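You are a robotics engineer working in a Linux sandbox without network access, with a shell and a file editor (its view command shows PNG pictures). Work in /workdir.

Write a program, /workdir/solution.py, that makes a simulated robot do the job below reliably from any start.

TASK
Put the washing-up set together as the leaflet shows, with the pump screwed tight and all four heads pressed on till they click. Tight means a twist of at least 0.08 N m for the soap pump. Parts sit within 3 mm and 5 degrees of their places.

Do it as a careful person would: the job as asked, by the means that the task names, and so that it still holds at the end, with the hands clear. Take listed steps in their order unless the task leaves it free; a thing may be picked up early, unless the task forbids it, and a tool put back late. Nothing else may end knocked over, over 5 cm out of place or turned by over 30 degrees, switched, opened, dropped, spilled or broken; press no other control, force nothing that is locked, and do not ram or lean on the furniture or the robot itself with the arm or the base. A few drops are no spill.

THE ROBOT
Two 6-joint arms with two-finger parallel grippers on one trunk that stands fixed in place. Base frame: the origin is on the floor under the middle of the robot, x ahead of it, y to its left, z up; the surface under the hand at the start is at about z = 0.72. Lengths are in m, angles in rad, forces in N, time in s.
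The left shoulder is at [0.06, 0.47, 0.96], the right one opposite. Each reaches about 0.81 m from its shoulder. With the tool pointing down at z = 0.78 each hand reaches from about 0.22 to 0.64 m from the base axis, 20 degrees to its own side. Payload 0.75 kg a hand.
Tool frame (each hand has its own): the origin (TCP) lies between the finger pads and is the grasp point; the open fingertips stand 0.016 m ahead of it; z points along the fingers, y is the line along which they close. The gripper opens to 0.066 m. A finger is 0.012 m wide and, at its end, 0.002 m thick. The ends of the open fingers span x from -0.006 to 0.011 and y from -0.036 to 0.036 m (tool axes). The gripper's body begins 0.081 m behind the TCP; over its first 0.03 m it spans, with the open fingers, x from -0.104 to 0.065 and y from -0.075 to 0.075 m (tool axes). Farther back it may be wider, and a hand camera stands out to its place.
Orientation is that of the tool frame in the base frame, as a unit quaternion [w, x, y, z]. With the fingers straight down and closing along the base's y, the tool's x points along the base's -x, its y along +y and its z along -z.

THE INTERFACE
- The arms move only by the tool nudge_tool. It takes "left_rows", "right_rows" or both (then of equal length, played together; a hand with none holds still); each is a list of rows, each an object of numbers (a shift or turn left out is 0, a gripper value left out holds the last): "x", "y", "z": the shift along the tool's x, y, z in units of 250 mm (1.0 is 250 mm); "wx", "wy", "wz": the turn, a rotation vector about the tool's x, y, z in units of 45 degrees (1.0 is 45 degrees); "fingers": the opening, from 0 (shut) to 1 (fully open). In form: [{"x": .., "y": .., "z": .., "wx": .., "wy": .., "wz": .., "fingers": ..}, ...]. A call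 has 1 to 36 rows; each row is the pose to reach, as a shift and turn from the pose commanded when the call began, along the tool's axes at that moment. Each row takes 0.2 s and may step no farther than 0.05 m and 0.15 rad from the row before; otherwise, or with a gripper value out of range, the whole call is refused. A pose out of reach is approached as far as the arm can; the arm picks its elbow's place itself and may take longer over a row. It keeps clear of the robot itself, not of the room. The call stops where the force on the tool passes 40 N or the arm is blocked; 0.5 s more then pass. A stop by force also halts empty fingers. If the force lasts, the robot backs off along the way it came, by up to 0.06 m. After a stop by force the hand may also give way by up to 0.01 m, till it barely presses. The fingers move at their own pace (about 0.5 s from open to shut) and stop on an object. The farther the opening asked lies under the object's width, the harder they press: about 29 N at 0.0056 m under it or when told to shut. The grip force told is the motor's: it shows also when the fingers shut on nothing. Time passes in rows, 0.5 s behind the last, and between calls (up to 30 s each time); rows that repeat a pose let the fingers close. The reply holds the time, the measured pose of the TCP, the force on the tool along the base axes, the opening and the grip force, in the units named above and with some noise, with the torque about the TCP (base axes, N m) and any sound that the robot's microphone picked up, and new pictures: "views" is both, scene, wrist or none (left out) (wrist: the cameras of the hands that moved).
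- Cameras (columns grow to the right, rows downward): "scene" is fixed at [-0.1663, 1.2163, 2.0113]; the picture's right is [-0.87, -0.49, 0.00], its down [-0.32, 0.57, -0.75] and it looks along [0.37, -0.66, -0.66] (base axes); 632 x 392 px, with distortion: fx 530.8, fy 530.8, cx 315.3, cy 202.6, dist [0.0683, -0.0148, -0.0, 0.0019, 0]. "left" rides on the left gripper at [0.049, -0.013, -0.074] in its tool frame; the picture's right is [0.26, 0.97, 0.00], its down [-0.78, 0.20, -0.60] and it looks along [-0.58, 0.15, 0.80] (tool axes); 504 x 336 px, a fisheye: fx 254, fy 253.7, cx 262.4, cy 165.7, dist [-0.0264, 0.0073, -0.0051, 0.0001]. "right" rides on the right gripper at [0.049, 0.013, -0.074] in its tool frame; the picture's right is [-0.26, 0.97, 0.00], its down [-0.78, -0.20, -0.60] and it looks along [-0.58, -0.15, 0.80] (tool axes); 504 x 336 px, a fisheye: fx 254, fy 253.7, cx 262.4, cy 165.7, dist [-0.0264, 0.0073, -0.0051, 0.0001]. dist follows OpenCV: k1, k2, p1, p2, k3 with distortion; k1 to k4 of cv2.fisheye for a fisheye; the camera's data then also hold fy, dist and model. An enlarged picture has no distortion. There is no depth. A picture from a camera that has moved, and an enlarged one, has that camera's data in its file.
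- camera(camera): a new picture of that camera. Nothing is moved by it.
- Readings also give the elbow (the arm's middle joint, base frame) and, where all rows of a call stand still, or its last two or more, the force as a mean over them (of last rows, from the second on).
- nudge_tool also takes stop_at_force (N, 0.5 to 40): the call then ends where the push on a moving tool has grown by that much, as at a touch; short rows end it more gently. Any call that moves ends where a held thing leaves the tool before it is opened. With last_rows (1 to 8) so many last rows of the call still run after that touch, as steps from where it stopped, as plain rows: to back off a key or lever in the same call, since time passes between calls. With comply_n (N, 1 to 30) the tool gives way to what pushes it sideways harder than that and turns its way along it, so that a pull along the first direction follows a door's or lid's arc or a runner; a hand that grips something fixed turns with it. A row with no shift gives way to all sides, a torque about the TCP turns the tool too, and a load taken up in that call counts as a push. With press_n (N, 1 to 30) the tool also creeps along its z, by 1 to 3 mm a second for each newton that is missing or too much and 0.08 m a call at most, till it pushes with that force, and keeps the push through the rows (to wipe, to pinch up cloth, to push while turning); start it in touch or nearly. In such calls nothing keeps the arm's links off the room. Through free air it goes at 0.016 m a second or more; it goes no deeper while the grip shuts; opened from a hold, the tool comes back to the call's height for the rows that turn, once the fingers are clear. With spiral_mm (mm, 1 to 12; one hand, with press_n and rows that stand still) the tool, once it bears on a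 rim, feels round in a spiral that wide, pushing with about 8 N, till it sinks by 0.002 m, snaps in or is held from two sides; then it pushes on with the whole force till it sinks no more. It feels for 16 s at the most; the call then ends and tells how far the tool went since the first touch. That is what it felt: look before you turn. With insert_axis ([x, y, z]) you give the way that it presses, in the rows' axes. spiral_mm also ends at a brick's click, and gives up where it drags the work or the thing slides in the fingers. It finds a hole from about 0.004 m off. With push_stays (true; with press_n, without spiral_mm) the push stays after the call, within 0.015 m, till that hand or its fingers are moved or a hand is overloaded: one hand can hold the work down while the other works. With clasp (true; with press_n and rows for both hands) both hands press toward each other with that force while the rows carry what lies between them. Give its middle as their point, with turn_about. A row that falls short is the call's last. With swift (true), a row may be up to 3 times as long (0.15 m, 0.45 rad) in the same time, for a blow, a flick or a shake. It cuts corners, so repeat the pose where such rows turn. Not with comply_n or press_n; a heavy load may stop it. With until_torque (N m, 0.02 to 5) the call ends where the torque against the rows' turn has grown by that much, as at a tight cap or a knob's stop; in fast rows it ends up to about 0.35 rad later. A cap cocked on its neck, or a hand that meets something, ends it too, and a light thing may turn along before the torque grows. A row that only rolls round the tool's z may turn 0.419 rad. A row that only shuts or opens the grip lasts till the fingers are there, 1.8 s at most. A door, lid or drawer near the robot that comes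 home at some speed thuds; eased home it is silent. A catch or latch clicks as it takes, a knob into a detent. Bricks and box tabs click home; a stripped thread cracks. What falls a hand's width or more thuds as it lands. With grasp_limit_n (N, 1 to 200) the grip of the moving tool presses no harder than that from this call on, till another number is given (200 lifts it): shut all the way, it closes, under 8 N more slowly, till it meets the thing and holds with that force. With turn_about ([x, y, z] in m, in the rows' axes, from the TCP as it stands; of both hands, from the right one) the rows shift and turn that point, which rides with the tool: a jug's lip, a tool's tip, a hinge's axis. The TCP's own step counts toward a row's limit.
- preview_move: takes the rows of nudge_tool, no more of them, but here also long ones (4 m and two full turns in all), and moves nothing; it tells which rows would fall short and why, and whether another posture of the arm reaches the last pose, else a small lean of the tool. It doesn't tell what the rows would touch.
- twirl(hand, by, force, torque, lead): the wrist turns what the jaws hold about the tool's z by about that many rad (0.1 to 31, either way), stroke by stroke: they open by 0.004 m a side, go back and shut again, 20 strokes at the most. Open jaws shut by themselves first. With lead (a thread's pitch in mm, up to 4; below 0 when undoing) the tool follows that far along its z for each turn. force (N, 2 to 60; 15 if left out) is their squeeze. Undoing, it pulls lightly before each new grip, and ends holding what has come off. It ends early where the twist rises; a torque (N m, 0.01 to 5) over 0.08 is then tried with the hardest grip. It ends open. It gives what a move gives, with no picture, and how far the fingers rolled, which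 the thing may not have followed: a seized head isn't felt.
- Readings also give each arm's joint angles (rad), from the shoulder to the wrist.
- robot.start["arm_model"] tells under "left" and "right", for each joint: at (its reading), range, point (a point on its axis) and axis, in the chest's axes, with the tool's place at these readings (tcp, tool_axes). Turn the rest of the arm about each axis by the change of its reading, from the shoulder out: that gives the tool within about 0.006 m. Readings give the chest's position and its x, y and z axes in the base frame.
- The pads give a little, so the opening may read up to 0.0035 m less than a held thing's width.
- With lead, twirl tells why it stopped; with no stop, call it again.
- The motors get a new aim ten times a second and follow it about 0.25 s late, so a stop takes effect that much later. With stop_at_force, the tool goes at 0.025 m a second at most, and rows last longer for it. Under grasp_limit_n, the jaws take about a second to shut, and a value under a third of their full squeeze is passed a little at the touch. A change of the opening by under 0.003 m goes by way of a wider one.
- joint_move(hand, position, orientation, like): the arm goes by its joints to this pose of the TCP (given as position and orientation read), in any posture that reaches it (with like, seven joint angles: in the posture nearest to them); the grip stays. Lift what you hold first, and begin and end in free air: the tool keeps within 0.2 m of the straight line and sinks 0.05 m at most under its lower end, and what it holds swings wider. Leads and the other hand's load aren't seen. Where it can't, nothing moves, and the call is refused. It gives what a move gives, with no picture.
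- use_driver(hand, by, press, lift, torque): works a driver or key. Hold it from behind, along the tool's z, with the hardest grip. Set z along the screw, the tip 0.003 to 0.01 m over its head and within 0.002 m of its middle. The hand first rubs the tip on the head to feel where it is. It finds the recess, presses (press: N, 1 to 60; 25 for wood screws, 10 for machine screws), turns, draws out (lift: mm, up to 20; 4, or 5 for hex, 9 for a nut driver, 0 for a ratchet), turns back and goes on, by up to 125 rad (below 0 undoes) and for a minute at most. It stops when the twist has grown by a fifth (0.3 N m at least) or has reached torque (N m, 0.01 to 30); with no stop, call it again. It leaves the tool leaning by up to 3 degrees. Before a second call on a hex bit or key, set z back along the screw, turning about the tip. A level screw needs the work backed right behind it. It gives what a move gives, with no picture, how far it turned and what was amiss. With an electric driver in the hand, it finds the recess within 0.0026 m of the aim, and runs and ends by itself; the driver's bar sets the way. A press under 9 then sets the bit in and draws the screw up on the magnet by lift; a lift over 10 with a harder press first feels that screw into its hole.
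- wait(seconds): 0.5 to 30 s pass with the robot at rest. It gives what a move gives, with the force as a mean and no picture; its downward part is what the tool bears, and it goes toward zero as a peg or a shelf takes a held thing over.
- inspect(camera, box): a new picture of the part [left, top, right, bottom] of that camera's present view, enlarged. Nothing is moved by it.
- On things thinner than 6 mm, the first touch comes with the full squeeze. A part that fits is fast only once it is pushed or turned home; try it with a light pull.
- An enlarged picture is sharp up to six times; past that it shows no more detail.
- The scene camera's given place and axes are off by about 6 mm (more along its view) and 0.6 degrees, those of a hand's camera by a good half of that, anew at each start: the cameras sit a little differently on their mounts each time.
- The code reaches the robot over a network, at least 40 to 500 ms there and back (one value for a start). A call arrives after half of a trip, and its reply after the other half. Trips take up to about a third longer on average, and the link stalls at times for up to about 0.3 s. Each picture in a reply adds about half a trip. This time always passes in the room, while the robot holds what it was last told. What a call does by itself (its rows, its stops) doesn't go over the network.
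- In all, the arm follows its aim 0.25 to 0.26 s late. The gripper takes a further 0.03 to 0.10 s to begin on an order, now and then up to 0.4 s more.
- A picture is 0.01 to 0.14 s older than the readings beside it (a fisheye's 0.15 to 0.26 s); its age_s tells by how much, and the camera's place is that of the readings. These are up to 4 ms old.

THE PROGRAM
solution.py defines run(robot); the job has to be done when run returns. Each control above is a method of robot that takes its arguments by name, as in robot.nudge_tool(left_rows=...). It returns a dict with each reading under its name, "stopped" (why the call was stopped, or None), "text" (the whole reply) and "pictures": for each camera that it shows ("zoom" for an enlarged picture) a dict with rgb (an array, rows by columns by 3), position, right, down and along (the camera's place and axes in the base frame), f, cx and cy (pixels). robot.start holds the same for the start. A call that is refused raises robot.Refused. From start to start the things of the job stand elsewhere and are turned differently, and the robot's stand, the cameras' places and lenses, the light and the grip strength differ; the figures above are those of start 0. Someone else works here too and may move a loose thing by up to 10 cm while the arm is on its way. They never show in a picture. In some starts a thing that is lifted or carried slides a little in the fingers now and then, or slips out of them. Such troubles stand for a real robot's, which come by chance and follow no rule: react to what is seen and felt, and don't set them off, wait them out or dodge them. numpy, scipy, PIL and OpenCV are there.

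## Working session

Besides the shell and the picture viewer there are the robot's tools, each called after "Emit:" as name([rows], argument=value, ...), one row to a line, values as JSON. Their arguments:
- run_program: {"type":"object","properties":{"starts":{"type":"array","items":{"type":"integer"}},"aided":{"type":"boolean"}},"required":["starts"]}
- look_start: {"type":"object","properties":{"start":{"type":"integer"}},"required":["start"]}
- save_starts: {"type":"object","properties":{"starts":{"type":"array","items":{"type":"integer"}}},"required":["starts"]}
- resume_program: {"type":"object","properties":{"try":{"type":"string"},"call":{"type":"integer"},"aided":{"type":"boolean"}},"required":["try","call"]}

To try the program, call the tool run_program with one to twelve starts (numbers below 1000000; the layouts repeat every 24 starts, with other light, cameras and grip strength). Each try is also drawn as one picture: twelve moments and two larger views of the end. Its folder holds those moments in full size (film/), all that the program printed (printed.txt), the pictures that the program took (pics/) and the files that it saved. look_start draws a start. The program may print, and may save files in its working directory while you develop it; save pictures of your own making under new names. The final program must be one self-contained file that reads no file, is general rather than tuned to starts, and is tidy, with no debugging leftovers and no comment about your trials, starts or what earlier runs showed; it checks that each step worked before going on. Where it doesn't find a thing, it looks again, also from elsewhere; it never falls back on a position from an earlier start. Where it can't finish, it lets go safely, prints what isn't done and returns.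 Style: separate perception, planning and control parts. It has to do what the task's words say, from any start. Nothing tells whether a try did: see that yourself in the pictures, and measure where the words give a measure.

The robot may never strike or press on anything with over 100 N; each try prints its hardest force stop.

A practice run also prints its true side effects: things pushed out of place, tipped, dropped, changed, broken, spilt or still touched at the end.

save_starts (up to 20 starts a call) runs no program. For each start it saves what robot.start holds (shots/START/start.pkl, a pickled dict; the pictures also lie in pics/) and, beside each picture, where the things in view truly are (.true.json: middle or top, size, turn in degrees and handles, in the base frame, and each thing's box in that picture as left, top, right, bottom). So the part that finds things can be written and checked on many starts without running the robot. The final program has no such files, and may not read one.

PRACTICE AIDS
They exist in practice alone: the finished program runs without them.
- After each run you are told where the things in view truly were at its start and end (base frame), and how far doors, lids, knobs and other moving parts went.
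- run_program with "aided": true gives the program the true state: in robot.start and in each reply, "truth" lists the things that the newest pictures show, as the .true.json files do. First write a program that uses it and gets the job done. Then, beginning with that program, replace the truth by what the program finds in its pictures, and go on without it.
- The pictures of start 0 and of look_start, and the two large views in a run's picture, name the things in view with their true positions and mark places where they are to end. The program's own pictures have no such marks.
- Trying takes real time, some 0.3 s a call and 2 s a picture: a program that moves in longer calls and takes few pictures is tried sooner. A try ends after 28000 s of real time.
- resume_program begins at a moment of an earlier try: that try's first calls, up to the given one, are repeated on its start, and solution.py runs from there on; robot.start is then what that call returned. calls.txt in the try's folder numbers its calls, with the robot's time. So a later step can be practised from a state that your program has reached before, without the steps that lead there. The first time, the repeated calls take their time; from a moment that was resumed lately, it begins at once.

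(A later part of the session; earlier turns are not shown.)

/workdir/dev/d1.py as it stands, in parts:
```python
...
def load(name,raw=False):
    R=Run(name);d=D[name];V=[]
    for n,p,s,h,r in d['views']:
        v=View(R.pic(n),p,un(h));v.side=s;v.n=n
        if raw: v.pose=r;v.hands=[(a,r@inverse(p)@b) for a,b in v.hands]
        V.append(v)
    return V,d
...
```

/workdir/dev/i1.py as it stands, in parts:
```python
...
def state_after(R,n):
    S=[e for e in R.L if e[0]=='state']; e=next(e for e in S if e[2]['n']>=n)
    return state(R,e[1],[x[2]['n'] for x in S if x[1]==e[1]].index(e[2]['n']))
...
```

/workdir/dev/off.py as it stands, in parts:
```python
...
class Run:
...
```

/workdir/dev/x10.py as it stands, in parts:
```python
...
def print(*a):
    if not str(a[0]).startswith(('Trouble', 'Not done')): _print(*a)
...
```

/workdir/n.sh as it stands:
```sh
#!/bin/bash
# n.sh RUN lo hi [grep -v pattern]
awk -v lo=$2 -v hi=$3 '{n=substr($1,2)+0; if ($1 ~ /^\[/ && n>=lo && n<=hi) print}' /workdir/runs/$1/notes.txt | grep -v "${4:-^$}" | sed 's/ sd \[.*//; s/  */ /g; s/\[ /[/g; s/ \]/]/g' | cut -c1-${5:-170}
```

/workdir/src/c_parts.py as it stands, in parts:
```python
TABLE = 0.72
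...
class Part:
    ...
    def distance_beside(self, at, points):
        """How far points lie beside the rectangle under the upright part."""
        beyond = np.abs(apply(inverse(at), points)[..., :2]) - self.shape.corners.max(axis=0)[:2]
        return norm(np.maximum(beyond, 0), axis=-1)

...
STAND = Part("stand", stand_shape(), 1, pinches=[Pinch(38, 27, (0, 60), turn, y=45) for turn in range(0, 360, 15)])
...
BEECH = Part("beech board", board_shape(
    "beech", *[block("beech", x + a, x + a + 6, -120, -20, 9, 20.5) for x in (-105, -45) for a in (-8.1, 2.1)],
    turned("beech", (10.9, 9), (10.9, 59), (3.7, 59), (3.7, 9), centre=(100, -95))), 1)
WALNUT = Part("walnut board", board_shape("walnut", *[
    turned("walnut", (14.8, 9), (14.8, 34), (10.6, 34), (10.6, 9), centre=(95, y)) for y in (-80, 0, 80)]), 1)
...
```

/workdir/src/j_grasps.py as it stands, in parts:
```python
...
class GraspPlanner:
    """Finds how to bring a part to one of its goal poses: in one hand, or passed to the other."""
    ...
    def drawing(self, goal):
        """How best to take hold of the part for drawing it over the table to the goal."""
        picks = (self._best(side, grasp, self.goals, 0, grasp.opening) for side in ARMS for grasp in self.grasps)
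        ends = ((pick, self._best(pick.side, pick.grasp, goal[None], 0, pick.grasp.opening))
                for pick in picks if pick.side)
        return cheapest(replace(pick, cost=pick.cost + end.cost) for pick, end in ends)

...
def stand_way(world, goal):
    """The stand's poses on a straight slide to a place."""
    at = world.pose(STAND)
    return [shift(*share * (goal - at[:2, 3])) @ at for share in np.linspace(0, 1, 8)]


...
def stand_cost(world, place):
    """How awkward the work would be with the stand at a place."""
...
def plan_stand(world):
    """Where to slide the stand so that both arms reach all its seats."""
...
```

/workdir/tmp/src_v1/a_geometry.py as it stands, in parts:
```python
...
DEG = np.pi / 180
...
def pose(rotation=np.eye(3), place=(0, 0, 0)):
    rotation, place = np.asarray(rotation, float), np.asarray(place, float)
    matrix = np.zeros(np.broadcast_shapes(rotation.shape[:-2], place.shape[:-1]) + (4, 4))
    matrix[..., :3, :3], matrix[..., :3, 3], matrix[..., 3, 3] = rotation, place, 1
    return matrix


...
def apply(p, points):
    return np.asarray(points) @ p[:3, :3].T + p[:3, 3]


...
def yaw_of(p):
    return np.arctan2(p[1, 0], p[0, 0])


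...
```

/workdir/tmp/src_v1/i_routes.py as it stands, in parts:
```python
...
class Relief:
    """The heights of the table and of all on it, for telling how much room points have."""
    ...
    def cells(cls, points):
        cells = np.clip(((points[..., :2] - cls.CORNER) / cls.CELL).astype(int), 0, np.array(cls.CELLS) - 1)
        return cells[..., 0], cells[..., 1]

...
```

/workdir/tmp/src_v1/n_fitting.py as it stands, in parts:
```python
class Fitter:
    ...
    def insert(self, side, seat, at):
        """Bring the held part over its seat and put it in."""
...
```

Emit:
run_program(starts=[44,45,46,47,68,69,70,71,96,97,98,99], aided=true)

```text
start 44: the program ran to its end; ended at 1403 s after 969 calls; force stops 0; side effects: none; picture: runs/050_start44/film.png
truly, at the start (base frame, m): stone sink stand middle [0.407, 0.037, 0.748], turned 155.0 degrees; white sponge holder middle [0.478, 0.467, 0.755], turned -11.0 degrees; green divider middle [0.443, 0.225, 0.768], turned -90.0 degrees; green divider middle [0.502, 0.225, 0.768], turned -90.0 degrees; green soap dispenser middle [0.63, 0.374, 0.779], turned -134.0 degrees; pink sponge block middle [0.352, 0.22, 0.762], turned -165.0 degrees; blue scouring block middle [0.584, 0.282, 0.771], turned -171.0 degrees; teal tipped brush handle middle [0.645, -0.385, 0.784], turned -90.0 degrees; orange tipped brush handle middle [0.645, -0.225, 0.784], turned -90.0 degrees; purple tipped brush handle middle [0.645, -0.305, 0.784], turned -90.0 degrees; soap pump middle [0.66, 0.106, 0.735], turned 3.0 degrees; pump head middle [0.369, 0.306, 0.73], turned -124.0 degrees; teal bottle brush head middle [0.426, -0.319, 0.764], turned 19.0 degrees; orange pot brush head middle [0.545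, -0.128, 0.745], turned -28.0 degrees; purple sponge head middle [0.558, -0.423, 0.762], turned 121.0 degrees; beech drying board middle [0.55, 0.295, 0.749], turned -90.0 degrees
truly, at the end (base frame, m): stone sink stand middle [0.324, -0.014, 0.748], turned 146.0 degrees; white sponge holder middle [0.34, 0.008, 0.763], turned 146.0 degrees; green divider middle [0.317, 0.024, 0.775], turned -124.0 degrees; green divider middle [0.349, 0.002, 0.775], turned -124.0 degrees; green soap dispenser middle [0.372, -0.013, 0.786], turned -123.0 degrees; pink sponge block middle [0.333, 0.012, 0.778], turned 146.0 degrees; blue scouring block middle [0.3, 0.033, 0.778], turned 146.0 degrees; teal tipped brush handle middle [0.354, -0.088, 0.795], turned -43.0 degrees; orange tipped brush handle middle [0.299, -0.051, 0.795], turned -54.0 degrees; purple tipped brush handle middle [0.246, -0.015, 0.795], turned -32.0 degrees; soap pump middle [0.372, -0.013, 0.807], turned 12.0 degrees; pump head middle [0.378, -0.004, 0.864], turned 146.0 degrees; teal bottle brush head middle [0.354, -0.088, 0.875], turned 62.0 degrees; orange pot brush head middle [0.299, -0.051, 0.865], turned -57.0 degrees; purple sponge head middle [0.246, -0.015, 0.873], turned -121.0 degrees; walnut drying board middle [0.55, -0.305, 0.737], turned -90.0 degrees
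Trouble: a move ended early: stopped in row 4 (left hand): the held thing left the tool; the commanded pose is now the measured one.
The washing-up set is put together.
calls 969 real 1899 in calls 1498 cpu 195 MB 247

start 45: the program ran to its end; ended at 465 s after 211 calls; force stops 0; side effects: none; picture: runs/050_start45/film.png
truly, at the start (base frame, m): stone sink stand middle [0.544, 0.022, 0.748], turned 95.0 degrees; white sponge holder middle [0.602, 0.44, 0.757], turned -1.0 degrees; green divider middle [0.442, 0.225, 0.768], turned -90.0 degrees; green divider middle [0.502, 0.225, 0.768], turned -90.0 degrees; green soap dispenser middle [0.562, 0.274, 0.779], turned 68.0 degrees; pink sponge block middle [0.46, 0.299, 0.771], turned -142.0 degrees; blue scouring block middle [0.287, 0.29, 0.762], turned -60.0 degrees; teal tipped brush handle middle [0.645, -0.385, 0.784], turned -90.0 degrees; orange tipped brush handle middle [0.645, -0.225, 0.784], turned -90.0 degrees; purple tipped brush handle middle [0.645, -0.305, 0.784], turned -90.0 degrees; soap pump middle [0.716, 0.344, 0.735], turned 176.0 degrees; pump head middle [0.369, 0.363, 0.73], turned 88.0 degrees; teal bottle brush head middle [0.422, -0.015, 0.755], turned 138.0 degrees; orange pot brush head middle [0.39, -0.122, 0.745], turned 153.0 degrees; purple sponge head middle [0.386, -0.216, 0.753], turned -69.0 degrees; walnut drying board middle [0.55, -0.305, 0.737], turned -90.0 degrees
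truly, at the end (base frame, m): stone sink stand middle [0.59, -0.02, 0.748], turned 95.0 degrees; white sponge holder middle [0.602, 0.44, 0.757], turned -1.0 degrees; green divider middle [0.442, 0.225, 0.768], turned -90.0 degrees; green divider middle [0.502, 0.225, 0.768], turned -90.0 degrees; green soap dispenser middle [0.562, 0.274, 0.779], turned 68.0 degrees; pink sponge block middle [0.46, 0.299, 0.771], turned -142.0 degrees; blue scouring block middle [0.287, 0.29, 0.762], turned -60.0 degrees; teal tipped brush handle middle [0.645, -0.385, 0.784], turned -90.0 degrees; orange tipped brush handle middle [0.645, -0.225, 0.784], turned -90.0 degrees; purple tipped brush handle middle [0.645, -0.305, 0.784], turned -90.0 degrees; soap pump middle [0.716, 0.344, 0.735], turned 176.0 degrees; pump head middle [0.369, 0.363, 0.73], turned 88.0 degrees; teal bottle brush head middle [0.475, -0.223, 0.764], turned 123.0 degrees; orange pot brush head middle [0.473, -0.323, 0.754], turned 128.0 degrees; purple sponge head middle [0.386, -0.216, 0.753], turned -69.0 degrees; walnut drying board middle [0.55, -0.305, 0.737], turned -90.0 degrees
Trouble: the stand is not where it was.
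Trouble: no hand reaches the place of the holder.
Trouble: no hand reaches the place of the holder.
Trouble: no hand reaches the place of the holder.
Trouble: no hand reaches the place of the holder.
Trouble: no hand reaches the place of the holder.
Trouble: no hand reaches the place of the holder.
Trouble: no hand reaches the place of the holder.
Trouble: no hand reaches the place of the holder.
Giving up: no hand reaches the place of the holder.
Not done: holder on stand, divider 1 on holder, divider 2 on holder, dispenser on holder, pump on dispenser, pump head on pump, blue block on holder, pink block on holder, teal handle on stand, orange handle on stand, purple handle on stand, teal head on teal handle, orange head on orange handle, purple head on purple handle.
calls 211 real 682 in calls 419 cpu 104 MB 232

start 46: the program ran to its end; ended at 1515 s after 997 calls; force stops 0; side effects: none; picture: runs/050_start46/film.png
truly, at the start (base frame, m): stone sink stand middle [0.416, -0.036, 0.748], turned 52.0 degrees; white sponge holder middle [0.748, 0.268, 0.756], turned 11.0 degrees; green divider middle [0.443, 0.225, 0.768], turned -90.0 degrees; green divider middle [0.502, 0.225, 0.768], turned -90.0 degrees; green soap dispenser middle [0.299, 0.458, 0.77], turned -139.0 degrees; pink sponge block middle [0.33, 0.129, 0.762], turned 33.0 degrees; blue scouring block middle [0.554, 0.278, 0.771], turned 149.0 degrees; teal tipped brush handle middle [0.645, -0.385, 0.784], turned -90.0 degrees; orange tipped brush handle middle [0.645, -0.225, 0.784], turned -90.0 degrees; purple tipped brush handle middle [0.645, -0.305, 0.784], turned -90.0 degrees; soap pump middle [0.488, 0.437, 0.735], turned -150.0 degrees; pump head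 middle [0.354, 0.317, 0.73], turned 53.0 degrees; teal bottle brush head middle [0.584, -0.385, 0.764], turned 5.0 degrees; orange pot brush head middle [0.447, -0.434, 0.754], turned 156.0 degrees; purple sponge head middle [0.441, -0.247, 0.762], turned -122.0 degrees; walnut drying board middle [0.55, -0.305, 0.737], turned -90.0 degrees
truly, at the end (base frame, m): stone sink stand middle [0.341, 0.015, 0.748], turned 63.0 degrees; white sponge holder middle [0.365, 0.004, 0.763], turned 63.0 degrees; green divider middle [0.36, -0.006, 0.775], turned -27.0 degrees; green divider middle [0.377, 0.029, 0.775], turned -27.0 degrees; green soap dispenser middle [0.348, -0.03, 0.786], turned -27.0 degrees; pink sponge block middle [0.37, 0.012, 0.778], turned -116.0 degrees; blue scouring block middle [0.386, 0.046, 0.778], turned 64.0 degrees; teal tipped brush handle middle [0.272, -0.022, 0.795], turned -32.0 degrees; orange tipped brush handle middle [0.301, 0.036, 0.795], turned -70.0 degrees; purple tipped brush handle middle [0.331, 0.094, 0.795], turned -45.0 degrees; soap pump middle [0.348, -0.03, 0.807], turned 93.0 degrees; pump head middle [0.357, -0.035, 0.864], turned 62.0 degrees; teal bottle brush head middle [0.272, -0.022, 0.875], turned 54.0 degrees; orange pot brush head middle [0.301, 0.036, 0.866], turned 160.0 degrees; purple sponge head middle [0.331, 0.094, 0.873], turned -140.0 degrees; walnut drying board middle [0.55, -0.305, 0.737], turned -90.0 degrees
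Trouble: the fingers met something on their way to the stand.
The washing-up set is put together.
calls 997 real 1974 in calls 1584 cpu 200 MB 246

start 47: the program ran to its end; ended at 1953 s after 1115 calls; force stops 0; side effects: none; picture: runs/050_start47/film.png
truly, at the start (base frame, m): stone sink stand middle [0.366, 0.002, 0.748], turned -70.0 degrees; white sponge holder middle [0.74, 0.338, 0.756], turned 128.0 degrees; green divider middle [0.443, 0.225, 0.768], turned -90.0 degrees; green divider middle [0.502, 0.225, 0.768], turned -90.0 degrees; green soap dispenser middle [0.53, 0.063, 0.77], turned -112.0 degrees; pink sponge block middle [0.469, 0.489, 0.743], turned 3.0 degrees; blue scouring block middle [0.364, 0.159, 0.762], turned 114.0 degrees; teal tipped brush handle middle [0.645, -0.385, 0.784], turned -90.0 degrees; orange tipped brush handle middle [0.645, -0.225, 0.784], turned -90.0 degrees; purple tipped brush handle middle [0.645, -0.305, 0.784], turned -90.0 degrees; soap pump middle [0.537, 0.191, 0.744], turned -22.0 degrees; pump head middle [0.344, 0.235, 0.73], turned -63.0 degrees; teal bottle brush head middle [0.544, -0.285, 0.764], turned 56.0 degrees; orange pot brush head middle [0.561, -0.371, 0.754], turned 129.0 degrees; purple sponge head middle [0.44, -0.11, 0.753], turned -79.0 degrees; beech drying board middle [0.55, 0.295, 0.749], turned -90.0 degrees
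truly, at the end (base frame, m): stone sink stand middle [0.325, 0.004, 0.748], turned -75.0 degrees; white sponge holder middle [0.299, -0.003, 0.763], turned -75.0 degrees; green divider middle [0.297, 0.008, 0.775], turned 15.0 degrees; green divider middle [0.307, -0.03, 0.775], turned -166.0 degrees; green soap dispenser middle [0.29, 0.035, 0.786], turned -165.0 degrees; pink sponge block middle [0.301, -0.011, 0.778], turned -76.0 degrees; blue scouring block middle [0.312, -0.048, 0.778], turned 104.0 degrees; teal tipped brush handle middle [0.352, 0.079, 0.795], turned -33.0 degrees; orange tipped brush handle middle [0.369, 0.016, 0.795], turned -30.0 degrees; purple tipped brush handle middle [0.386, -0.047, 0.795], turned -42.0 degrees; soap pump middle [0.29, 0.035, 0.807], turned -21.0 degrees; pump head middle [0.28, 0.032, 0.864], turned -76.0 degrees; teal bottle brush head middle [0.352, 0.079, 0.875], turned 131.0 degrees; orange pot brush head middle [0.37, 0.016, 0.866], turned -161.0 degrees; purple sponge head middle [0.386, -0.047, 0.873], turned -85.0 degrees; walnut drying board middle [0.55, -0.305, 0.737], turned -90.0 degrees
Trouble: the holder is not where it was.
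The washing-up set is put together.
calls 1115 real 2306 in calls 1897 cpu 218 MB 248

start 68: the program ran to its end; ended at 1276 s after 919 calls; force stops 0; side effects: none; picture: runs/050_start68/film.png
truly, at the start (base frame, m): stone sink stand middle [0.407, 0.037, 0.748], turned 155.0 degrees; white sponge holder middle [0.478, 0.467, 0.755], turned -11.0 degrees; green divider middle [0.443, 0.225, 0.768], turned -90.0 degrees; green divider middle [0.502, 0.225, 0.768], turned -90.0 degrees; green soap dispenser middle [0.63, 0.374, 0.779], turned -134.0 degrees; pink sponge block middle [0.352, 0.22, 0.762], turned -165.0 degrees; blue scouring block middle [0.584, 0.282, 0.771], turned -171.0 degrees; teal tipped brush handle middle [0.645, -0.385, 0.784], turned -90.0 degrees; orange tipped brush handle middle [0.645, -0.225, 0.784], turned -90.0 degrees; purple tipped brush handle middle [0.645, -0.305, 0.784], turned -90.0 degrees; soap pump middle [0.66, 0.106, 0.735], turned 3.0 degrees; pump head middle [0.369, 0.306, 0.73], turned -124.0 degrees; teal bottle brush head middle [0.426, -0.319, 0.764], turned 19.0 degrees; orange pot brush head middle [0.545, -0.128, 0.745], turned -28.0 degrees; purple sponge head middle [0.558, -0.423, 0.762], turned 121.0 degrees; beech drying board middle [0.55, 0.295, 0.749], turned -90.0 degrees
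truly, at the end (base frame, m): stone sink stand middle [0.346, 0.024, 0.748], turned 148.0 degrees; white sponge holder middle [0.36, 0.046, 0.763], turned 148.0 degrees; green divider middle [0.336, 0.06, 0.775], turned -121.0 degrees; green divider middle [0.37, 0.04, 0.775], turned -122.0 degrees; green soap dispenser middle [0.394, 0.024, 0.786], turned -122.0 degrees; pink sponge block middle [0.353, 0.051, 0.778], turned 148.0 degrees; blue scouring block middle [0.319, 0.071, 0.778], turned 148.0 degrees; teal tipped brush handle middle [0.377, -0.049, 0.795], turned -37.0 degrees; orange tipped brush handle middle [0.322, -0.014, 0.795], turned -44.0 degrees; purple tipped brush handle middle [0.267, 0.019, 0.795], turned -47.0 degrees; soap pump middle [0.394, 0.024, 0.807], turned -32.0 degrees; pump head middle [0.399, 0.033, 0.864], turned 147.0 degrees; teal bottle brush head middle [0.377, -0.049, 0.875], turned 32.0 degrees; orange pot brush head middle [0.322, -0.014, 0.865], turned -54.0 degrees; purple sponge head middle [0.267, 0.02, 0.873], turned -123.0 degrees; walnut drying board middle [0.55, -0.305, 0.737], turned -90.0 degrees
The washing-up set is put together.
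calls 919 real 1832 in calls 1501 cpu 173 MB 261

start 69: the program ran to its end; ended at 1588 s after 1030 calls; force stops 0; side effects: none; picture: runs/050_start69/film.png
truly, at the start (base frame, m): stone sink stand middle [0.544, 0.022, 0.748], turned 95.0 degrees; white sponge holder middle [0.602, 0.439, 0.757], turned -1.0 degrees; green divider middle [0.443, 0.225, 0.768], turned -90.0 degrees; green divider middle [0.502, 0.225, 0.768], turned -90.0 degrees; green soap dispenser middle [0.562, 0.274, 0.779], turned 68.0 degrees; pink sponge block middle [0.46, 0.299, 0.771], turned -143.0 degrees; blue scouring block middle [0.287, 0.289, 0.762], turned -60.0 degrees; teal tipped brush handle middle [0.645, -0.385, 0.784], turned -90.0 degrees; orange tipped brush handle middle [0.645, -0.225, 0.784], turned -90.0 degrees; purple tipped brush handle middle [0.645, -0.305, 0.784], turned -90.0 degrees; soap pump middle [0.716, 0.344, 0.735], turned 176.0 degrees; pump head middle [0.37, 0.363, 0.73], turned 87.0 degrees; teal bottle brush head middle [0.422, -0.015, 0.755], turned 138.0 degrees; orange pot brush head middle [0.39, -0.122, 0.745], turned 153.0 degrees; purple sponge head middle [0.386, -0.216, 0.753], turned -69.0 degrees; beech drying board middle [0.55, 0.295, 0.749], turned -90.0 degrees
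truly, at the end (base frame, m): stone sink stand middle [0.303, 0.03, 0.748], turned 104.0 degrees; white sponge holder middle [0.33, 0.037, 0.763], turned 103.0 degrees; green divider middle [0.332, 0.026, 0.775], turned 13.0 degrees; green divider middle [0.323, 0.063, 0.775], turned 13.0 degrees; green soap dispenser middle [0.339, -0.001, 0.786], turned 13.0 degrees; pink sponge block middle [0.327, 0.044, 0.778], turned 103.0 degrees; blue scouring block middle [0.32, 0.082, 0.778], turned -77.0 degrees; teal tipped brush handle middle [0.274, -0.044, 0.795], turned -45.0 degrees; orange tipped brush handle middle [0.26, 0.02, 0.795], turned -32.0 degrees; purple tipped brush handle middle [0.244, 0.083, 0.795], turned -27.0 degrees; soap pump middle [0.339, -0.001, 0.807], turned 12.0 degrees; pump head middle [0.349, 0.001, 0.864], turned 104.0 degrees; teal bottle brush head middle [0.275, -0.043, 0.875], turned 152.0 degrees; orange pot brush head middle [0.26, 0.02, 0.865], turned -175.0 degrees; purple sponge head middle [0.244, 0.083, 0.873], turned 8.0 degrees; walnut drying board middle [0.55, -0.305, 0.737], turned -90.0 degrees
The washing-up set is put together.
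calls 1030 real 2056 in calls 1661 cpu 196 MB 255

start 70: the program ran to its end; ended at 1868 s after 1024 calls; force stops 0; side effects: none; picture: runs/050_start70/film.png
truly, at the start (base frame, m): stone sink stand middle [0.416, -0.036, 0.748], turned 52.0 degrees; white sponge holder middle [0.748, 0.268, 0.756], turned 11.0 degrees; green divider middle [0.443, 0.225, 0.768], turned -90.0 degrees; green divider middle [0.502, 0.225, 0.768], turned -90.0 degrees; green soap dispenser middle [0.299, 0.458, 0.77], turned -139.0 degrees; pink sponge block middle [0.33, 0.129, 0.762], turned 33.0 degrees; blue scouring block middle [0.554, 0.278, 0.771], turned 149.0 degrees; teal tipped brush handle middle [0.645, -0.385, 0.784], turned -90.0 degrees; orange tipped brush handle middle [0.645, -0.225, 0.784], turned -90.0 degrees; purple tipped brush handle middle [0.645, -0.305, 0.784], turned -90.0 degrees; soap pump middle [0.488, 0.437, 0.735], turned -150.0 degrees; pump head middle [0.354, 0.317, 0.73], turned 53.0 degrees; teal bottle brush head middle [0.584, -0.385, 0.764], turned 5.0 degrees; orange pot brush head middle [0.447, -0.434, 0.754], turned 156.0 degrees; purple sponge head middle [0.441, -0.247, 0.762], turned -122.0 degrees; beech drying board middle [0.55, 0.295, 0.749], turned -90.0 degrees
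truly, at the end (base frame, m): stone sink stand middle [0.35, 0.02, 0.748], turned 62.0 degrees; white sponge holder middle [0.375, 0.007, 0.763], turned 62.0 degrees; green divider middle [0.369, -0.003, 0.775], turned -28.0 degrees; green divider middle [0.387, 0.032, 0.775], turned -28.0 degrees; green soap dispenser middle [0.356, -0.028, 0.786], turned -29.0 degrees; pink sponge block middle [0.38, 0.015, 0.778], turned -118.0 degrees; blue scouring block middle [0.397, 0.048, 0.778], turned -118.0 degrees; teal tipped brush handle middle [0.279, -0.017, 0.795], turned -16.0 degrees; orange tipped brush handle middle [0.31, 0.041, 0.795], turned -61.0 degrees; purple tipped brush handle middle [0.341, 0.098, 0.795], turned -45.0 degrees; soap pump middle [0.356, -0.028, 0.807], turned -29.0 degrees; pump head middle [0.366, -0.033, 0.864], turned 61.0 degrees; teal bottle brush head middle [0.28, -0.016, 0.875], turned 55.0 degrees; orange pot brush head middle [0.311, 0.041, 0.866], turned 160.0 degrees; purple sponge head middle [0.341, 0.099, 0.873], turned -149.0 degrees; beech drying board middle [0.55, 0.295, 0.749], turned -90.0 degrees
Trouble: a move ended early: stopped in row 8 (left hand): the held thing left the tool; the commanded pose is now the measured one.
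The washing-up set is put together.
calls 1024 real 2177 in calls 1791 cpu 201 MB 233

start 71: the program ran to its end; ended at 1818 s after 1153 calls; force stops 0; side effects: none; picture: runs/050_start71/film.png
truly, at the start (base frame, m): stone sink stand middle [0.366, 0.002, 0.748], turned -70.0 degrees; white sponge holder middle [0.74, 0.338, 0.756], turned 128.0 degrees; green divider middle [0.442, 0.225, 0.768], turned -90.0 degrees; green divider middle [0.502, 0.225, 0.768], turned -90.0 degrees; green soap dispenser middle [0.53, 0.064, 0.77], turned -112.0 degrees; pink sponge block middle [0.469, 0.49, 0.743], turned 3.0 degrees; blue scouring block middle [0.364, 0.16, 0.762], turned 114.0 degrees; teal tipped brush handle middle [0.645, -0.385, 0.784], turned -90.0 degrees; orange tipped brush handle middle [0.645, -0.225, 0.784], turned -90.0 degrees; purple tipped brush handle middle [0.645, -0.305, 0.784], turned -90.0 degrees; soap pump middle [0.537, 0.191, 0.744], turned -22.0 degrees; pump head middle [0.344, 0.235, 0.73], turned -63.0 degrees; teal bottle brush head middle [0.544, -0.285, 0.764], turned 56.0 degrees; orange pot brush head middle [0.561, -0.371, 0.754], turned 129.0 degrees; purple sponge head middle [0.44, -0.11, 0.753], turned -79.0 degrees; walnut drying board middle [0.55, -0.305, 0.737], turned -90.0 degrees
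truly, at the end (base frame, m): stone sink stand middle [0.325, 0.004, 0.748], turned -74.0 degrees; white sponge holder middle [0.299, -0.003, 0.763], turned -75.0 degrees; green divider middle [0.306, -0.029, 0.775], turned -165.0 degrees; green divider middle [0.296, 0.008, 0.775], turned 15.0 degrees; green soap dispenser middle [0.289, 0.035, 0.786], turned -165.0 degrees; pink sponge block middle [0.301, -0.011, 0.778], turned -75.0 degrees; blue scouring block middle [0.312, -0.048, 0.778], turned 105.0 degrees; teal tipped brush handle middle [0.351, 0.079, 0.795], turned -63.0 degrees; orange tipped brush handle middle [0.369, 0.016, 0.795], turned -42.0 degrees; purple tipped brush handle middle [0.386, -0.046, 0.795], turned -60.0 degrees; soap pump middle [0.289, 0.035, 0.807], turned -45.0 degrees; pump head middle [0.278, 0.032, 0.864], turned -76.0 degrees; teal bottle brush head middle [0.351, 0.079, 0.875], turned 32.0 degrees; orange pot brush head middle [0.369, 0.016, 0.865], turned -164.0 degrees; purple sponge head middle [0.386, -0.047, 0.873], turned -82.0 degrees; walnut drying board middle [0.55, -0.305, 0.737], turned -90.0 degrees
Trouble: the blue block does not go all the way down.
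The washing-up set is put together.
calls 1153 real 2221 in calls 1795 cpu 226 MB 255

start 96: the program ran to its end; ended at 1694 s after 1099 calls; force stops 0; side effects: none; picture: runs/050_start96/film.png
truly, at the start (base frame, m): stone sink stand middle [0.373, 0.003, 0.748], turned 129.0 degrees; white sponge holder middle [0.66, 0.41, 0.76], turned 174.0 degrees; green divider middle [0.492, 0.225, 0.768], turned -90.0 degrees; green divider middle [0.552, 0.225, 0.768], turned -90.0 degrees; green soap dispenser middle [0.376, 0.419, 0.744], turned 6.0 degrees; pink sponge block middle [0.37, 0.312, 0.762], turned 104.0 degrees; blue scouring block middle [0.621, 0.326, 0.771], turned 25.0 degrees; teal tipped brush handle middle [0.695, -0.385, 0.784], turned -90.0 degrees; orange tipped brush handle middle [0.695, -0.225, 0.784], turned -90.0 degrees; purple tipped brush handle middle [0.695, -0.305, 0.784], turned -90.0 degrees; soap pump middle [0.561, 0.457, 0.736], turned 17.0 degrees; pump head middle [0.595, 0.153, 0.73], turned -121.0 degrees; teal bottle brush head middle [0.538, -0.256, 0.764], turned 35.0 degrees; orange pot brush head middle [0.556, -0.471, 0.745], turned 179.0 degrees; purple sponge head middle [0.395, -0.287, 0.739], turned 77.0 degrees; walnut drying board middle [0.6, -0.305, 0.737], turned -90.0 degrees
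truly, at the end (base frame, m): stone sink stand middle [0.343, 0.043, 0.748], turned 117.0 degrees; white sponge holder middle [0.368, 0.055, 0.763], turned 116.0 degrees; green divider middle [0.373, 0.045, 0.775], turned 26.0 degrees; green divider middle [0.355, 0.08, 0.775], turned 26.0 degrees; green soap dispenser middle [0.386, 0.021, 0.786], turned -63.0 degrees; pink sponge block middle [0.364, 0.062, 0.778], turned 117.0 degrees; blue scouring block middle [0.347, 0.097, 0.778], turned -64.0 degrees; teal tipped brush handle middle [0.333, -0.036, 0.795], turned -46.0 degrees; orange tipped brush handle middle [0.304, 0.023, 0.795], turned -64.0 degrees; purple tipped brush handle middle [0.274, 0.081, 0.795], turned -53.0 degrees; soap pump middle [0.386, 0.021, 0.807], turned -80.0 degrees; pump head middle [0.395, 0.026, 0.864], turned 117.0 degrees; teal bottle brush head middle [0.333, -0.036, 0.875], turned 61.0 degrees; orange pot brush head middle [0.304, 0.023, 0.866], turned -74.0 degrees; purple sponge head middle [0.274, 0.081, 0.873], turned 148.0 degrees; walnut drying board middle [0.6, -0.305, 0.737], turned -90.0 degrees
Trouble: the purple handle slid in the fingers.
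The washing-up set is put together.
calls 1099 real 2263 in calls 1840 cpu 226 MB 258

start 97: the program ran to its end; ended at 1617 s after 1049 calls; force stops 0; side effects: none; picture: runs/050_start97/film.png
truly, at the start (base frame, m): stone sink stand middle [0.36, -0.04, 0.748], turned -4.0 degrees; white sponge holder middle [0.699, 0.277, 0.759], turned 176.0 degrees; green divider middle [0.443, 0.125, 0.768], turned -90.0 degrees; green divider middle [0.502, 0.125, 0.768], turned -90.0 degrees; green soap dispenser middle [0.545, 0.24, 0.779], turned -23.0 degrees; pink sponge block middle [0.529, -0.007, 0.762], turned -120.0 degrees; blue scouring block middle [0.559, 0.382, 0.734], turned -103.0 degrees; teal tipped brush handle middle [0.645, -0.485, 0.784], turned -90.0 degrees; orange tipped brush handle middle [0.645, -0.325, 0.784], turned -90.0 degrees; purple tipped brush handle middle [0.645, -0.405, 0.784], turned -90.0 degrees; soap pump middle [0.665, 0.136, 0.743], turned -176.0 degrees; pump head middle [0.576, 0.154, 0.739], turned -113.0 degrees; teal bottle brush head middle [0.743, -0.418, 0.755], turned -105.0 degrees; orange pot brush head middle [0.491, -0.17, 0.745], turned -38.0 degrees; purple sponge head middle [0.639, -0.095, 0.753], turned 39.0 degrees; wooden tray middle [0.45, 0.748, 0.737], turned -90.0 degrees
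truly, at the end (base frame, m): stone sink stand middle [0.326, -0.011, 0.748], turned -2.0 degrees; white sponge holder middle [0.324, -0.038, 0.763], turned -2.0 degrees; green divider middle [0.352, -0.038, 0.775], turned -92.0 degrees; green divider middle [0.313, -0.037, 0.775], turned -92.0 degrees; green soap dispenser middle [0.286, -0.037, 0.786], turned -1.0 degrees; pink sponge block middle [0.332, -0.037, 0.778], turned -2.0 degrees; blue scouring block middle [0.371, -0.039, 0.778], turned -2.0 degrees; teal tipped brush handle middle [0.262, 0.036, 0.795], turned -3.0 degrees; orange tipped brush handle middle [0.327, 0.035, 0.795], turned -63.0 degrees; purple tipped brush handle middle [0.391, 0.033, 0.795], turned -29.0 degrees; soap pump middle [0.286, -0.037, 0.807], turned -46.0 degrees; pump head middle [0.286, -0.048, 0.864], turned -2.0 degrees; teal bottle brush head middle [0.262, 0.037, 0.875], turned -18.0 degrees; orange pot brush head middle [0.327, 0.035, 0.866], turned -49.0 degrees; purple sponge head middle [0.391, 0.033, 0.873], turned 36.0 degrees; walnut drying board middle [0.55, -0.405, 0.737], turned -90.0 degrees
Trouble: the holder is not where it was.
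The washing-up set is put together.
calls 1049 real 2037 in calls 1613 cpu 228 MB 269

start 98: the program ran to its end; ended at 1480 s after 1000 calls; force stops 0; side effects: none; picture: runs/050_start98/film.png
truly, at the start (base frame, m): stone sink stand middle [0.539, -0.121, 0.748], turned 70.0 degrees; white sponge holder middle [0.565, 0.104, 0.76], turned 102.0 degrees; green divider middle [0.443, 0.125, 0.768], turned -90.0 degrees; green divider middle [0.502, 0.125, 0.768], turned -90.0 degrees; green soap dispenser middle [0.377, 0.22, 0.775], turned -141.0 degrees; pink sponge block middle [0.481, 0.25, 0.771], turned -147.0 degrees; blue scouring block middle [0.386, 0.357, 0.762], turned 125.0 degrees; teal tipped brush handle middle [0.645, -0.485, 0.784], turned -90.0 degrees; orange tipped brush handle middle [0.645, -0.325, 0.784], turned -90.0 degrees; purple tipped brush handle middle [0.645, -0.405, 0.784], turned -90.0 degrees; soap pump middle [0.701, 0.306, 0.735], turned 162.0 degrees; pump head middle [0.549, 0.346, 0.729], turned -162.0 degrees; teal bottle brush head middle [0.451, -0.326, 0.764], turned -17.0 degrees; orange pot brush head middle [0.639, -0.635, 0.745], turned -109.0 degrees; purple sponge head middle [0.421, -0.438, 0.762], turned -180.0 degrees; walnut drying board middle [0.55, -0.405, 0.737], turned -90.0 degrees
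truly, at the end (base frame, m): stone sink stand middle [0.329, -0.03, 0.748], turned 75.0 degrees; white sponge holder middle [0.356, -0.037, 0.763], turned 75.0 degrees; green divider middle [0.362, -0.01, 0.775], turned -16.0 degrees; green divider middle [0.353, -0.049, 0.775], turned -15.0 degrees; green soap dispenser middle [0.345, -0.074, 0.786], turned -15.0 degrees; pink sponge block middle [0.358, -0.029, 0.778], turned 75.0 degrees; blue scouring block middle [0.368, 0.009, 0.778], turned 75.0 degrees; teal tipped brush handle middle [0.269, -0.081, 0.795], turned -21.0 degrees; orange tipped brush handle middle [0.286, -0.018, 0.795], turned -40.0 degrees; purple tipped brush handle middle [0.303, 0.044, 0.795], turned -40.0 degrees; soap pump middle [0.345, -0.074, 0.807], turned 13.0 degrees; pump head middle [0.355, -0.077, 0.864], turned 74.0 degrees; teal bottle brush head middle [0.269, -0.082, 0.875], turned 14.0 degrees; orange pot brush head middle [0.286, -0.018, 0.865], turned 34.0 degrees; purple sponge head middle [0.303, 0.045, 0.873], turned -164.0 degrees; walnut drying board middle [0.55, -0.405, 0.737], turned -90.0 degrees
The washing-up set is put together.
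calls 1000 real 2016 in calls 1654 cpu 199 MB 237

start 99: the program ran to its end; ended at 1844 s after 1001 calls; force stops 0; side effects: none; picture: runs/050_start99/film.png
truly, at the start (base frame, m): stone sink stand middle [0.547, -0.008, 0.748], turned -54.0 degrees; white sponge holder middle [0.714, 0.305, 0.758], turned -45.0 degrees; green divider middle [0.443, 0.225, 0.768], turned -90.0 degrees; green divider middle [0.502, 0.225, 0.768], turned -90.0 degrees; green soap dispenser middle [0.293, 0.174, 0.77], turned -110.0 degrees; pink sponge block middle [0.326, 0.266, 0.743], turned 84.0 degrees; blue scouring block middle [0.343, 0.419, 0.734], turned 15.0 degrees; teal tipped brush handle middle [0.645, -0.385, 0.784], turned -90.0 degrees; orange tipped brush handle middle [0.645, -0.225, 0.784], turned -90.0 degrees; purple tipped brush handle middle [0.645, -0.305, 0.784], turned -90.0 degrees; soap pump middle [0.414, 0.333, 0.743], turned 120.0 degrees; pump head middle [0.548, 0.462, 0.73], turned 70.0 degrees; teal bottle brush head middle [0.381, -0.135, 0.755], turned 5.0 degrees; orange pot brush head middle [0.466, -0.299, 0.754], turned 111.0 degrees; purple sponge head middle [0.395, -0.249, 0.753], turned 129.0 degrees; beech drying board middle [0.55, 0.295, 0.749], turned -90.0 degrees
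truly, at the end (base frame, m): stone sink stand middle [0.341, -0.006, 0.748], turned -43.0 degrees; white sponge holder middle [0.323, -0.026, 0.763], turned -43.0 degrees; green divider middle [0.314, -0.019, 0.775], turned -133.0 degrees; green divider middle [0.343, -0.045, 0.775], turned 47.0 degrees; green soap dispenser middle [0.293, 0.0, 0.786], turned -134.0 degrees; pink sponge block middle [0.329, -0.032, 0.778], turned 137.0 degrees; blue scouring block middle [0.357, -0.058, 0.778], turned -42.0 degrees; teal tipped brush handle middle [0.324, 0.072, 0.795], turned -44.0 degrees; orange tipped brush handle middle [0.372, 0.027, 0.795], turned 3.0 degrees; purple tipped brush handle middle [0.42, -0.017, 0.795], turned -59.0 degrees; soap pump middle [0.293, 0.0, 0.807], turned -39.0 degrees; pump head middle [0.286, -0.008, 0.864], turned -43.0 degrees; teal bottle brush head middle [0.324, 0.072, 0.875], turned 65.0 degrees; orange pot brush head middle [0.372, 0.027, 0.866], turned -121.0 degrees; purple sponge head middle [0.42, -0.017, 0.873], turned 137.0 degrees; walnut drying board middle [0.55, -0.305, 0.737], turned -90.0 degrees
The washing-up set is put together.
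calls 1001 real 2292 in calls 1885 cpu 193 MB 243
```

```bash
cd /workdir && python dev/sc.py '050*' | cut -c1-200; ./n.sh 050_start45 0 170 "see\|line\|view\|lower\|CAUGHT" 150 | grep -v FIND | head -20; cat > dev/k3.py <<'E'
import sys; sys.path.insert(0,'/workdir/dev')
from i1 import *
R=Run('050_start45'); w=state_after(R,200); print(w.pose(STAND)[:3,3],yaw_of(w.pose(STAND))/DEG)
goal=plan_stand(w); print('goal',goal,stand_cost(w,goal))
print([STAND.distance_beside(w.pose(STAND),apply(w.pose(b),b.shape.edge_points[::5])).min() for b in (BEECH,WALNUT)])
s=GraspPlanner(w,STAND,w.pose(STAND),0,exact=False).drawing(stand_way(w,goal)[-1]); print(s.cost,s.side)
h=Relief(w).layers[...,0]; c=Relief.cells(np.array([.5,0,0])); im=np.clip((h[max(c[0]-150,0):c[0]+150,c[1]-220:c[1]+220]-TABLE)/.1,0,1)[::-1,::-1]**.5*255
cv2.imwrite('/workdir/tmp/a.png',cv2.resize(im.astype('uint8'),None,fx=1.5,fy=1.5))
E
python dev/k3.py; grep -n "def stand_shape" -A12 src/c_parts.py
```

```text
050_start44 blue scouring block 2.0 | pink sponge block 1.5 | teal tipped brush handle 1.3 | angle 2 []
050_start45 pump head 511.5 | white sponge holder 457.9 | soap pump 418.0 | angle 97 []
050_start46 soap pump 2.1 | green soap dispenser 2.1 | pink sponge block 2.0 | angle 1 []
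050_start47 orange pot brush head 1.7 | pump head 1.2 | soap pump 1.2 | angle 1 ['pink sponge block FLIP']
050_start68 soap pump 2.3 | green soap dispenser 2.3 | pump head 2.1 | angle 1 []
050_start69 blue scouring block 2.4 | orange pot brush head 1.2 | orange tipped brush handle 1.1 | angle 2 []
050_start70 pink sponge block 2.2 | pump head 1.6 | blue scouring block 1.5 | angle 1 []
050_start71 green divider 1.6 | green soap dispenser 1.2 | soap pump 1.2 | angle 2 ['pink sponge block FLIP']
050_start96 blue scouring block 1.6 | soap pump 1.3 | green soap dispenser 1.3 | angle 1 []
050_start97 pink sponge block 2.0 | purple tipped brush handle 2.0 | purple sponge head 2.0 | angle 1 ['blue scouring block FLIP']
050_start98 green divider 1.6 | white sponge holder 0.9 | teal bottle brush head 0.9 | angle 1 []
050_start99 pump head 1.6 | green soap dispenser 1.4 | soap pump 1.4 | angle 1 []
[65] STATE stand cpu 31 real 264
[74] PLAN teal head aside 0.1 r p[0 0 38] a10 t10
[85] grip right 0.0 -> 34.3 33.1
[100] grip right 44.0 -> 44.5 0.0
[105] PLAN orange head aside 0.1 r p[0 0 30] a0 t0
[113] grip right 0.0 -> 38.6 33.4
[128] grip right 50.0 -> 49.5 0.1
[132] TROUBLE the stand is not where it was
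[132] STATE stand cpu 43 real 421
[136] STATE holder cpu 44 real 432
[140] TROUBLE no hand reaches the place of the holder
[141] STATE stand cpu 48 real 451
[150] TROUBLE no hand reaches the place of the holder
[151] STATE stand cpu 57 real 489
[160] TROUBLE no hand reaches the place of the holder
[161] STATE stand cpu 66 real 526
[170] TROUBLE no hand reaches the place of the holder
[ 0.59 -0.02  0.72] 95.1654928940574
goal [0.31 0.03] 0.32237574339976866
[np.float64(0.07873671012012652), np.float64(0.0490850358475317)]
inf None
40:def stand_shape():
41-    slab = ["stone", ring(2.5, 100, 70, 14.3), ring(20, 99.9, 69.9, 14.3),
42-            ring(20, 68.85, 30.9, 0.01, (0, -27)), ring(11.9, 68.85, 30.9, 0.01, (0, -27))]
43-    return Shape(slab, *[turned("stone", (13.45, 20), (13.55, 55.3), (10.8, 55.3), (10.4, 20), centre=at)
44-                         for at in SOCKETS.values()])
45-
46-
47-def holder_shape():
48-    box = ["white"] + [ring(z, 68 - d, 30 - d, 4 - d, steps=4)
49-                       for z, d in ((0, 0), (61.6, 0), (61.6, 2.5), (3.8, 2.5))]
50-    ribs = [block("white", *sorted((x + a * 2, x + a * 3.6)), *sorted((b * 27.5, b * 25.3)), 3.8, 61)
51-            for x in SLOTS for a in (-1, 1) for b in (-1, 1)]
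52-    return Shape(box, *ribs)
```

View /workdir/tmp/a.png

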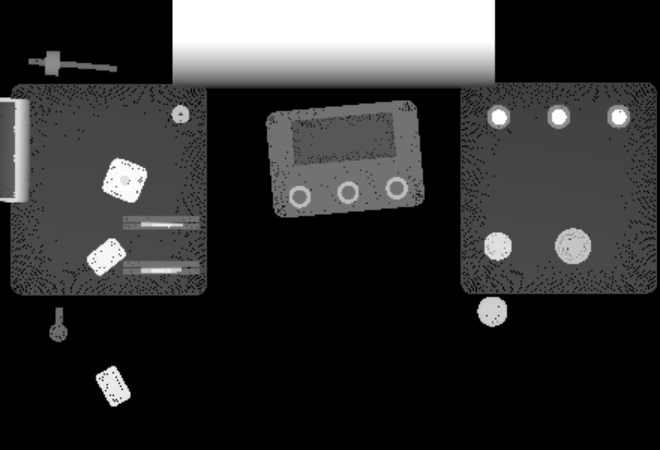

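```bash
cd /workdir && grep -n "^SOCKETS" -A2 src/c_parts.py; grep -n "class Relief" -A42 src/i_routes.py | head -60; grep -n "def on_table" -A8 src/g_world.py; python - <<'E'
import glob,json
for n in range(24):
    fs=glob.glob(f'/workdir/shots/{n}/pics/*scene.true.json') or glob.glob(f'/workdir/shots/{n}/*scene*.true.json')
    if fs:
        d=json.load(open(fs[0])); d=d if isinstance(d,list) else d.get('things') or list(d.values())[0]
        print(n,[(t['name'][:5],t['centre'][:2],t.get('yaw')) for t in d if t['name'] in('stone sink stand','beech drying board')],end=' | ')
E
```

```text
5:SOCKETS = {"teal": (-65, 45), "orange": (0, 45), "purple": (65, 45)}
6-SLOTS = (-11, 28)
7-COLLAR_EDGE = 76 * MM                           # from the end of the pump's tube
7:class Relief:
8-    """The heights of the table and of all on it, for telling how much room points have."""
9-
10-    CELL = 2 * MM
11-    CORNER = np.array([0.0, -0.9])
12-    CELLS = (520, 860)
13-    RADII = np.array([0, 2, 4, 8, 12, 20, 30, 44]) * MM
14-
15-    def __init__(self, world, without=(), lowest=TABLE):
16-        heights = np.full(self.CELLS, TABLE, np.float32)
17-        x, y = (self.CORNER[k] + self.CELL * np.arange(self.CELLS[k]) for k in (0, 1))
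18-        heights[x < BASE_FRONT] = BASE_TOP
19-        for arm in ARMS.values():
20-            heights[np.hypot(x[:, None] - arm.shoulder[0], y - arm.shoulder[1]) < 0.1] = arm.shoulder[2] + 0.08
21-        x, y = x - world.table_middle()[0], y - world.table_middle()[1]
22-        heights[:, np.abs(y) < LEAFLET_HALF_WIDTH] += np.clip(LEAFLET_SLOPE * (x - LEAFLET_FOOT), 0, 0.28)[:, None]
23-        heights[x > TABLE_BACK] = heights[:, y < -TABLE_HALF_WIDTH] = TABLE + 1
24-        carried = {part for held in world.held.values() for part in (held, *world.riders(held))}
25-        for part in world.known - set(without) - carried:
26-            points = apply(world.pose(part), part.cloud)
27-            np.maximum.at(heights, self.cells(points), points[:, 2].astype(np.float32))
28-        heights = np.maximum(heights, np.float32(lowest))
29-        sizes = np.round(2 * self.RADII / self.CELL).astype(int) + 1
30-        discs = [cv2.getStructuringElement(cv2.MORPH_ELLIPSE, (size, size)) for size in sizes]
31-        self.layers = np.dstack([cv2.dilate(heights, disc) for disc in discs])
32-
33-    @classmethod
34-    def cells(cls, points):
35-        cells = np.clip(((points[..., :2] - cls.CORNER) / cls.CELL).astype(int), 0, np.array(cls.CELLS) - 1)
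36-        return cells[..., 0], cells[..., 1]
37-
38-    def heights(self, points):
39-        return self.layers[self.cells(points) + (0,)]
40-
41-    def room(self, points, beside_only=False):
42-        """Each point's distance from the relief, up to the largest radius; negative inside it."""
43-        above = points[..., 2:].astype(np.float32) - self.layers[self.cells(points)]
44-        if beside_only:
45-            above = np.sign(above)
46-        beside = np.hypot(np.maximum(above[..., 1:], 0), self.RADII[:-1].astype(np.float32)).min(axis=-1)
47-        return np.minimum(np.minimum(above[..., 0], beside), self.RADII[-1])
48-
49-
72:    def on_table(self, points, margin=0.0):
73-        """Whether points are over the open table top."""
74-        x, y = np.moveaxis(points[..., :2] - self.table_middle(), -1, 0)
75-        by_leaflet = (x > LEAFLET_FOOT + 8 * MM - margin) & (np.abs(y) < LEAFLET_HALF_WIDTH + margin)
76-        return ((points[..., 0] > BASE_FRONT + margin) & (x < TABLE_BACK - margin)
77-                & (np.abs(y) < TABLE_HALF_WIDTH - margin) & ~by_leaflet)
78-
79-    def floor(self, points):
80-        """The height of the table, a board or the stand's slab under points."""
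0 [('stone', [0.373, 0.003], 129.0), ('beech', [0.6, 0.295], -90.0)] | 1 [('stone', [0.36, -0.04], -4.0), ('beech', [0.55, 0.195], -90.0)] | 2 [('stone', [0.539, -0.121], 70.0)] | 3 [('stone', [0.547, -0.008], -54.0), ('beech', [0.55, 0.295], -90.0)] | 4 [('stone', [0.548, -0.111], 90.0)] | 5 [('stone', [0.562, -0.031], -66.0)] | 6 [('stone', [0.524, -0.054], 1.0), ('beech', [0.55, 0.295], -90.0)] | 7 [('stone', [0.419, -0.053], -25.0), ('beech', [0.55, 0.245], -90.0)] | 8 [('stone', [0.402, -0.087], -96.0), ('beech', [0.6, 0.245], -90.0)] | 9 [('stone', [0.474, -0.071], 6.0)] | 10 [('stone', [0.531, -0.003], -3.0)] | 11 [('stone', [0.542, -0.017], 77.0)] | 12 [('stone', [0.453, -0.134], -81.0), ('beech', [0.6, 0.195], -90.0)] | 13 [('stone', [0.547, 0.01], 93.0)] | 14 [('stone', [0.41, -0.148], -12.0)] | 15 [('stone', [0.532, 0.007], -94.0), ('beech', [0.55, 0.295], -90.0)] | 16 [('stone', [0.527, -0.003], -136.0), ('beech', [0.55, 0.295], -90.0)] | 17 [('stone', [0.52, -0.062], -26.0)] | 18 [('stone', [0.45, 0.012], -89.0), ('beech', [0.55, 0.295], -90.0)] | 19 [('stone', [0.432, -0.04], 24.0), ('beech', [0.55, 0.295], -90.0)] | 
```

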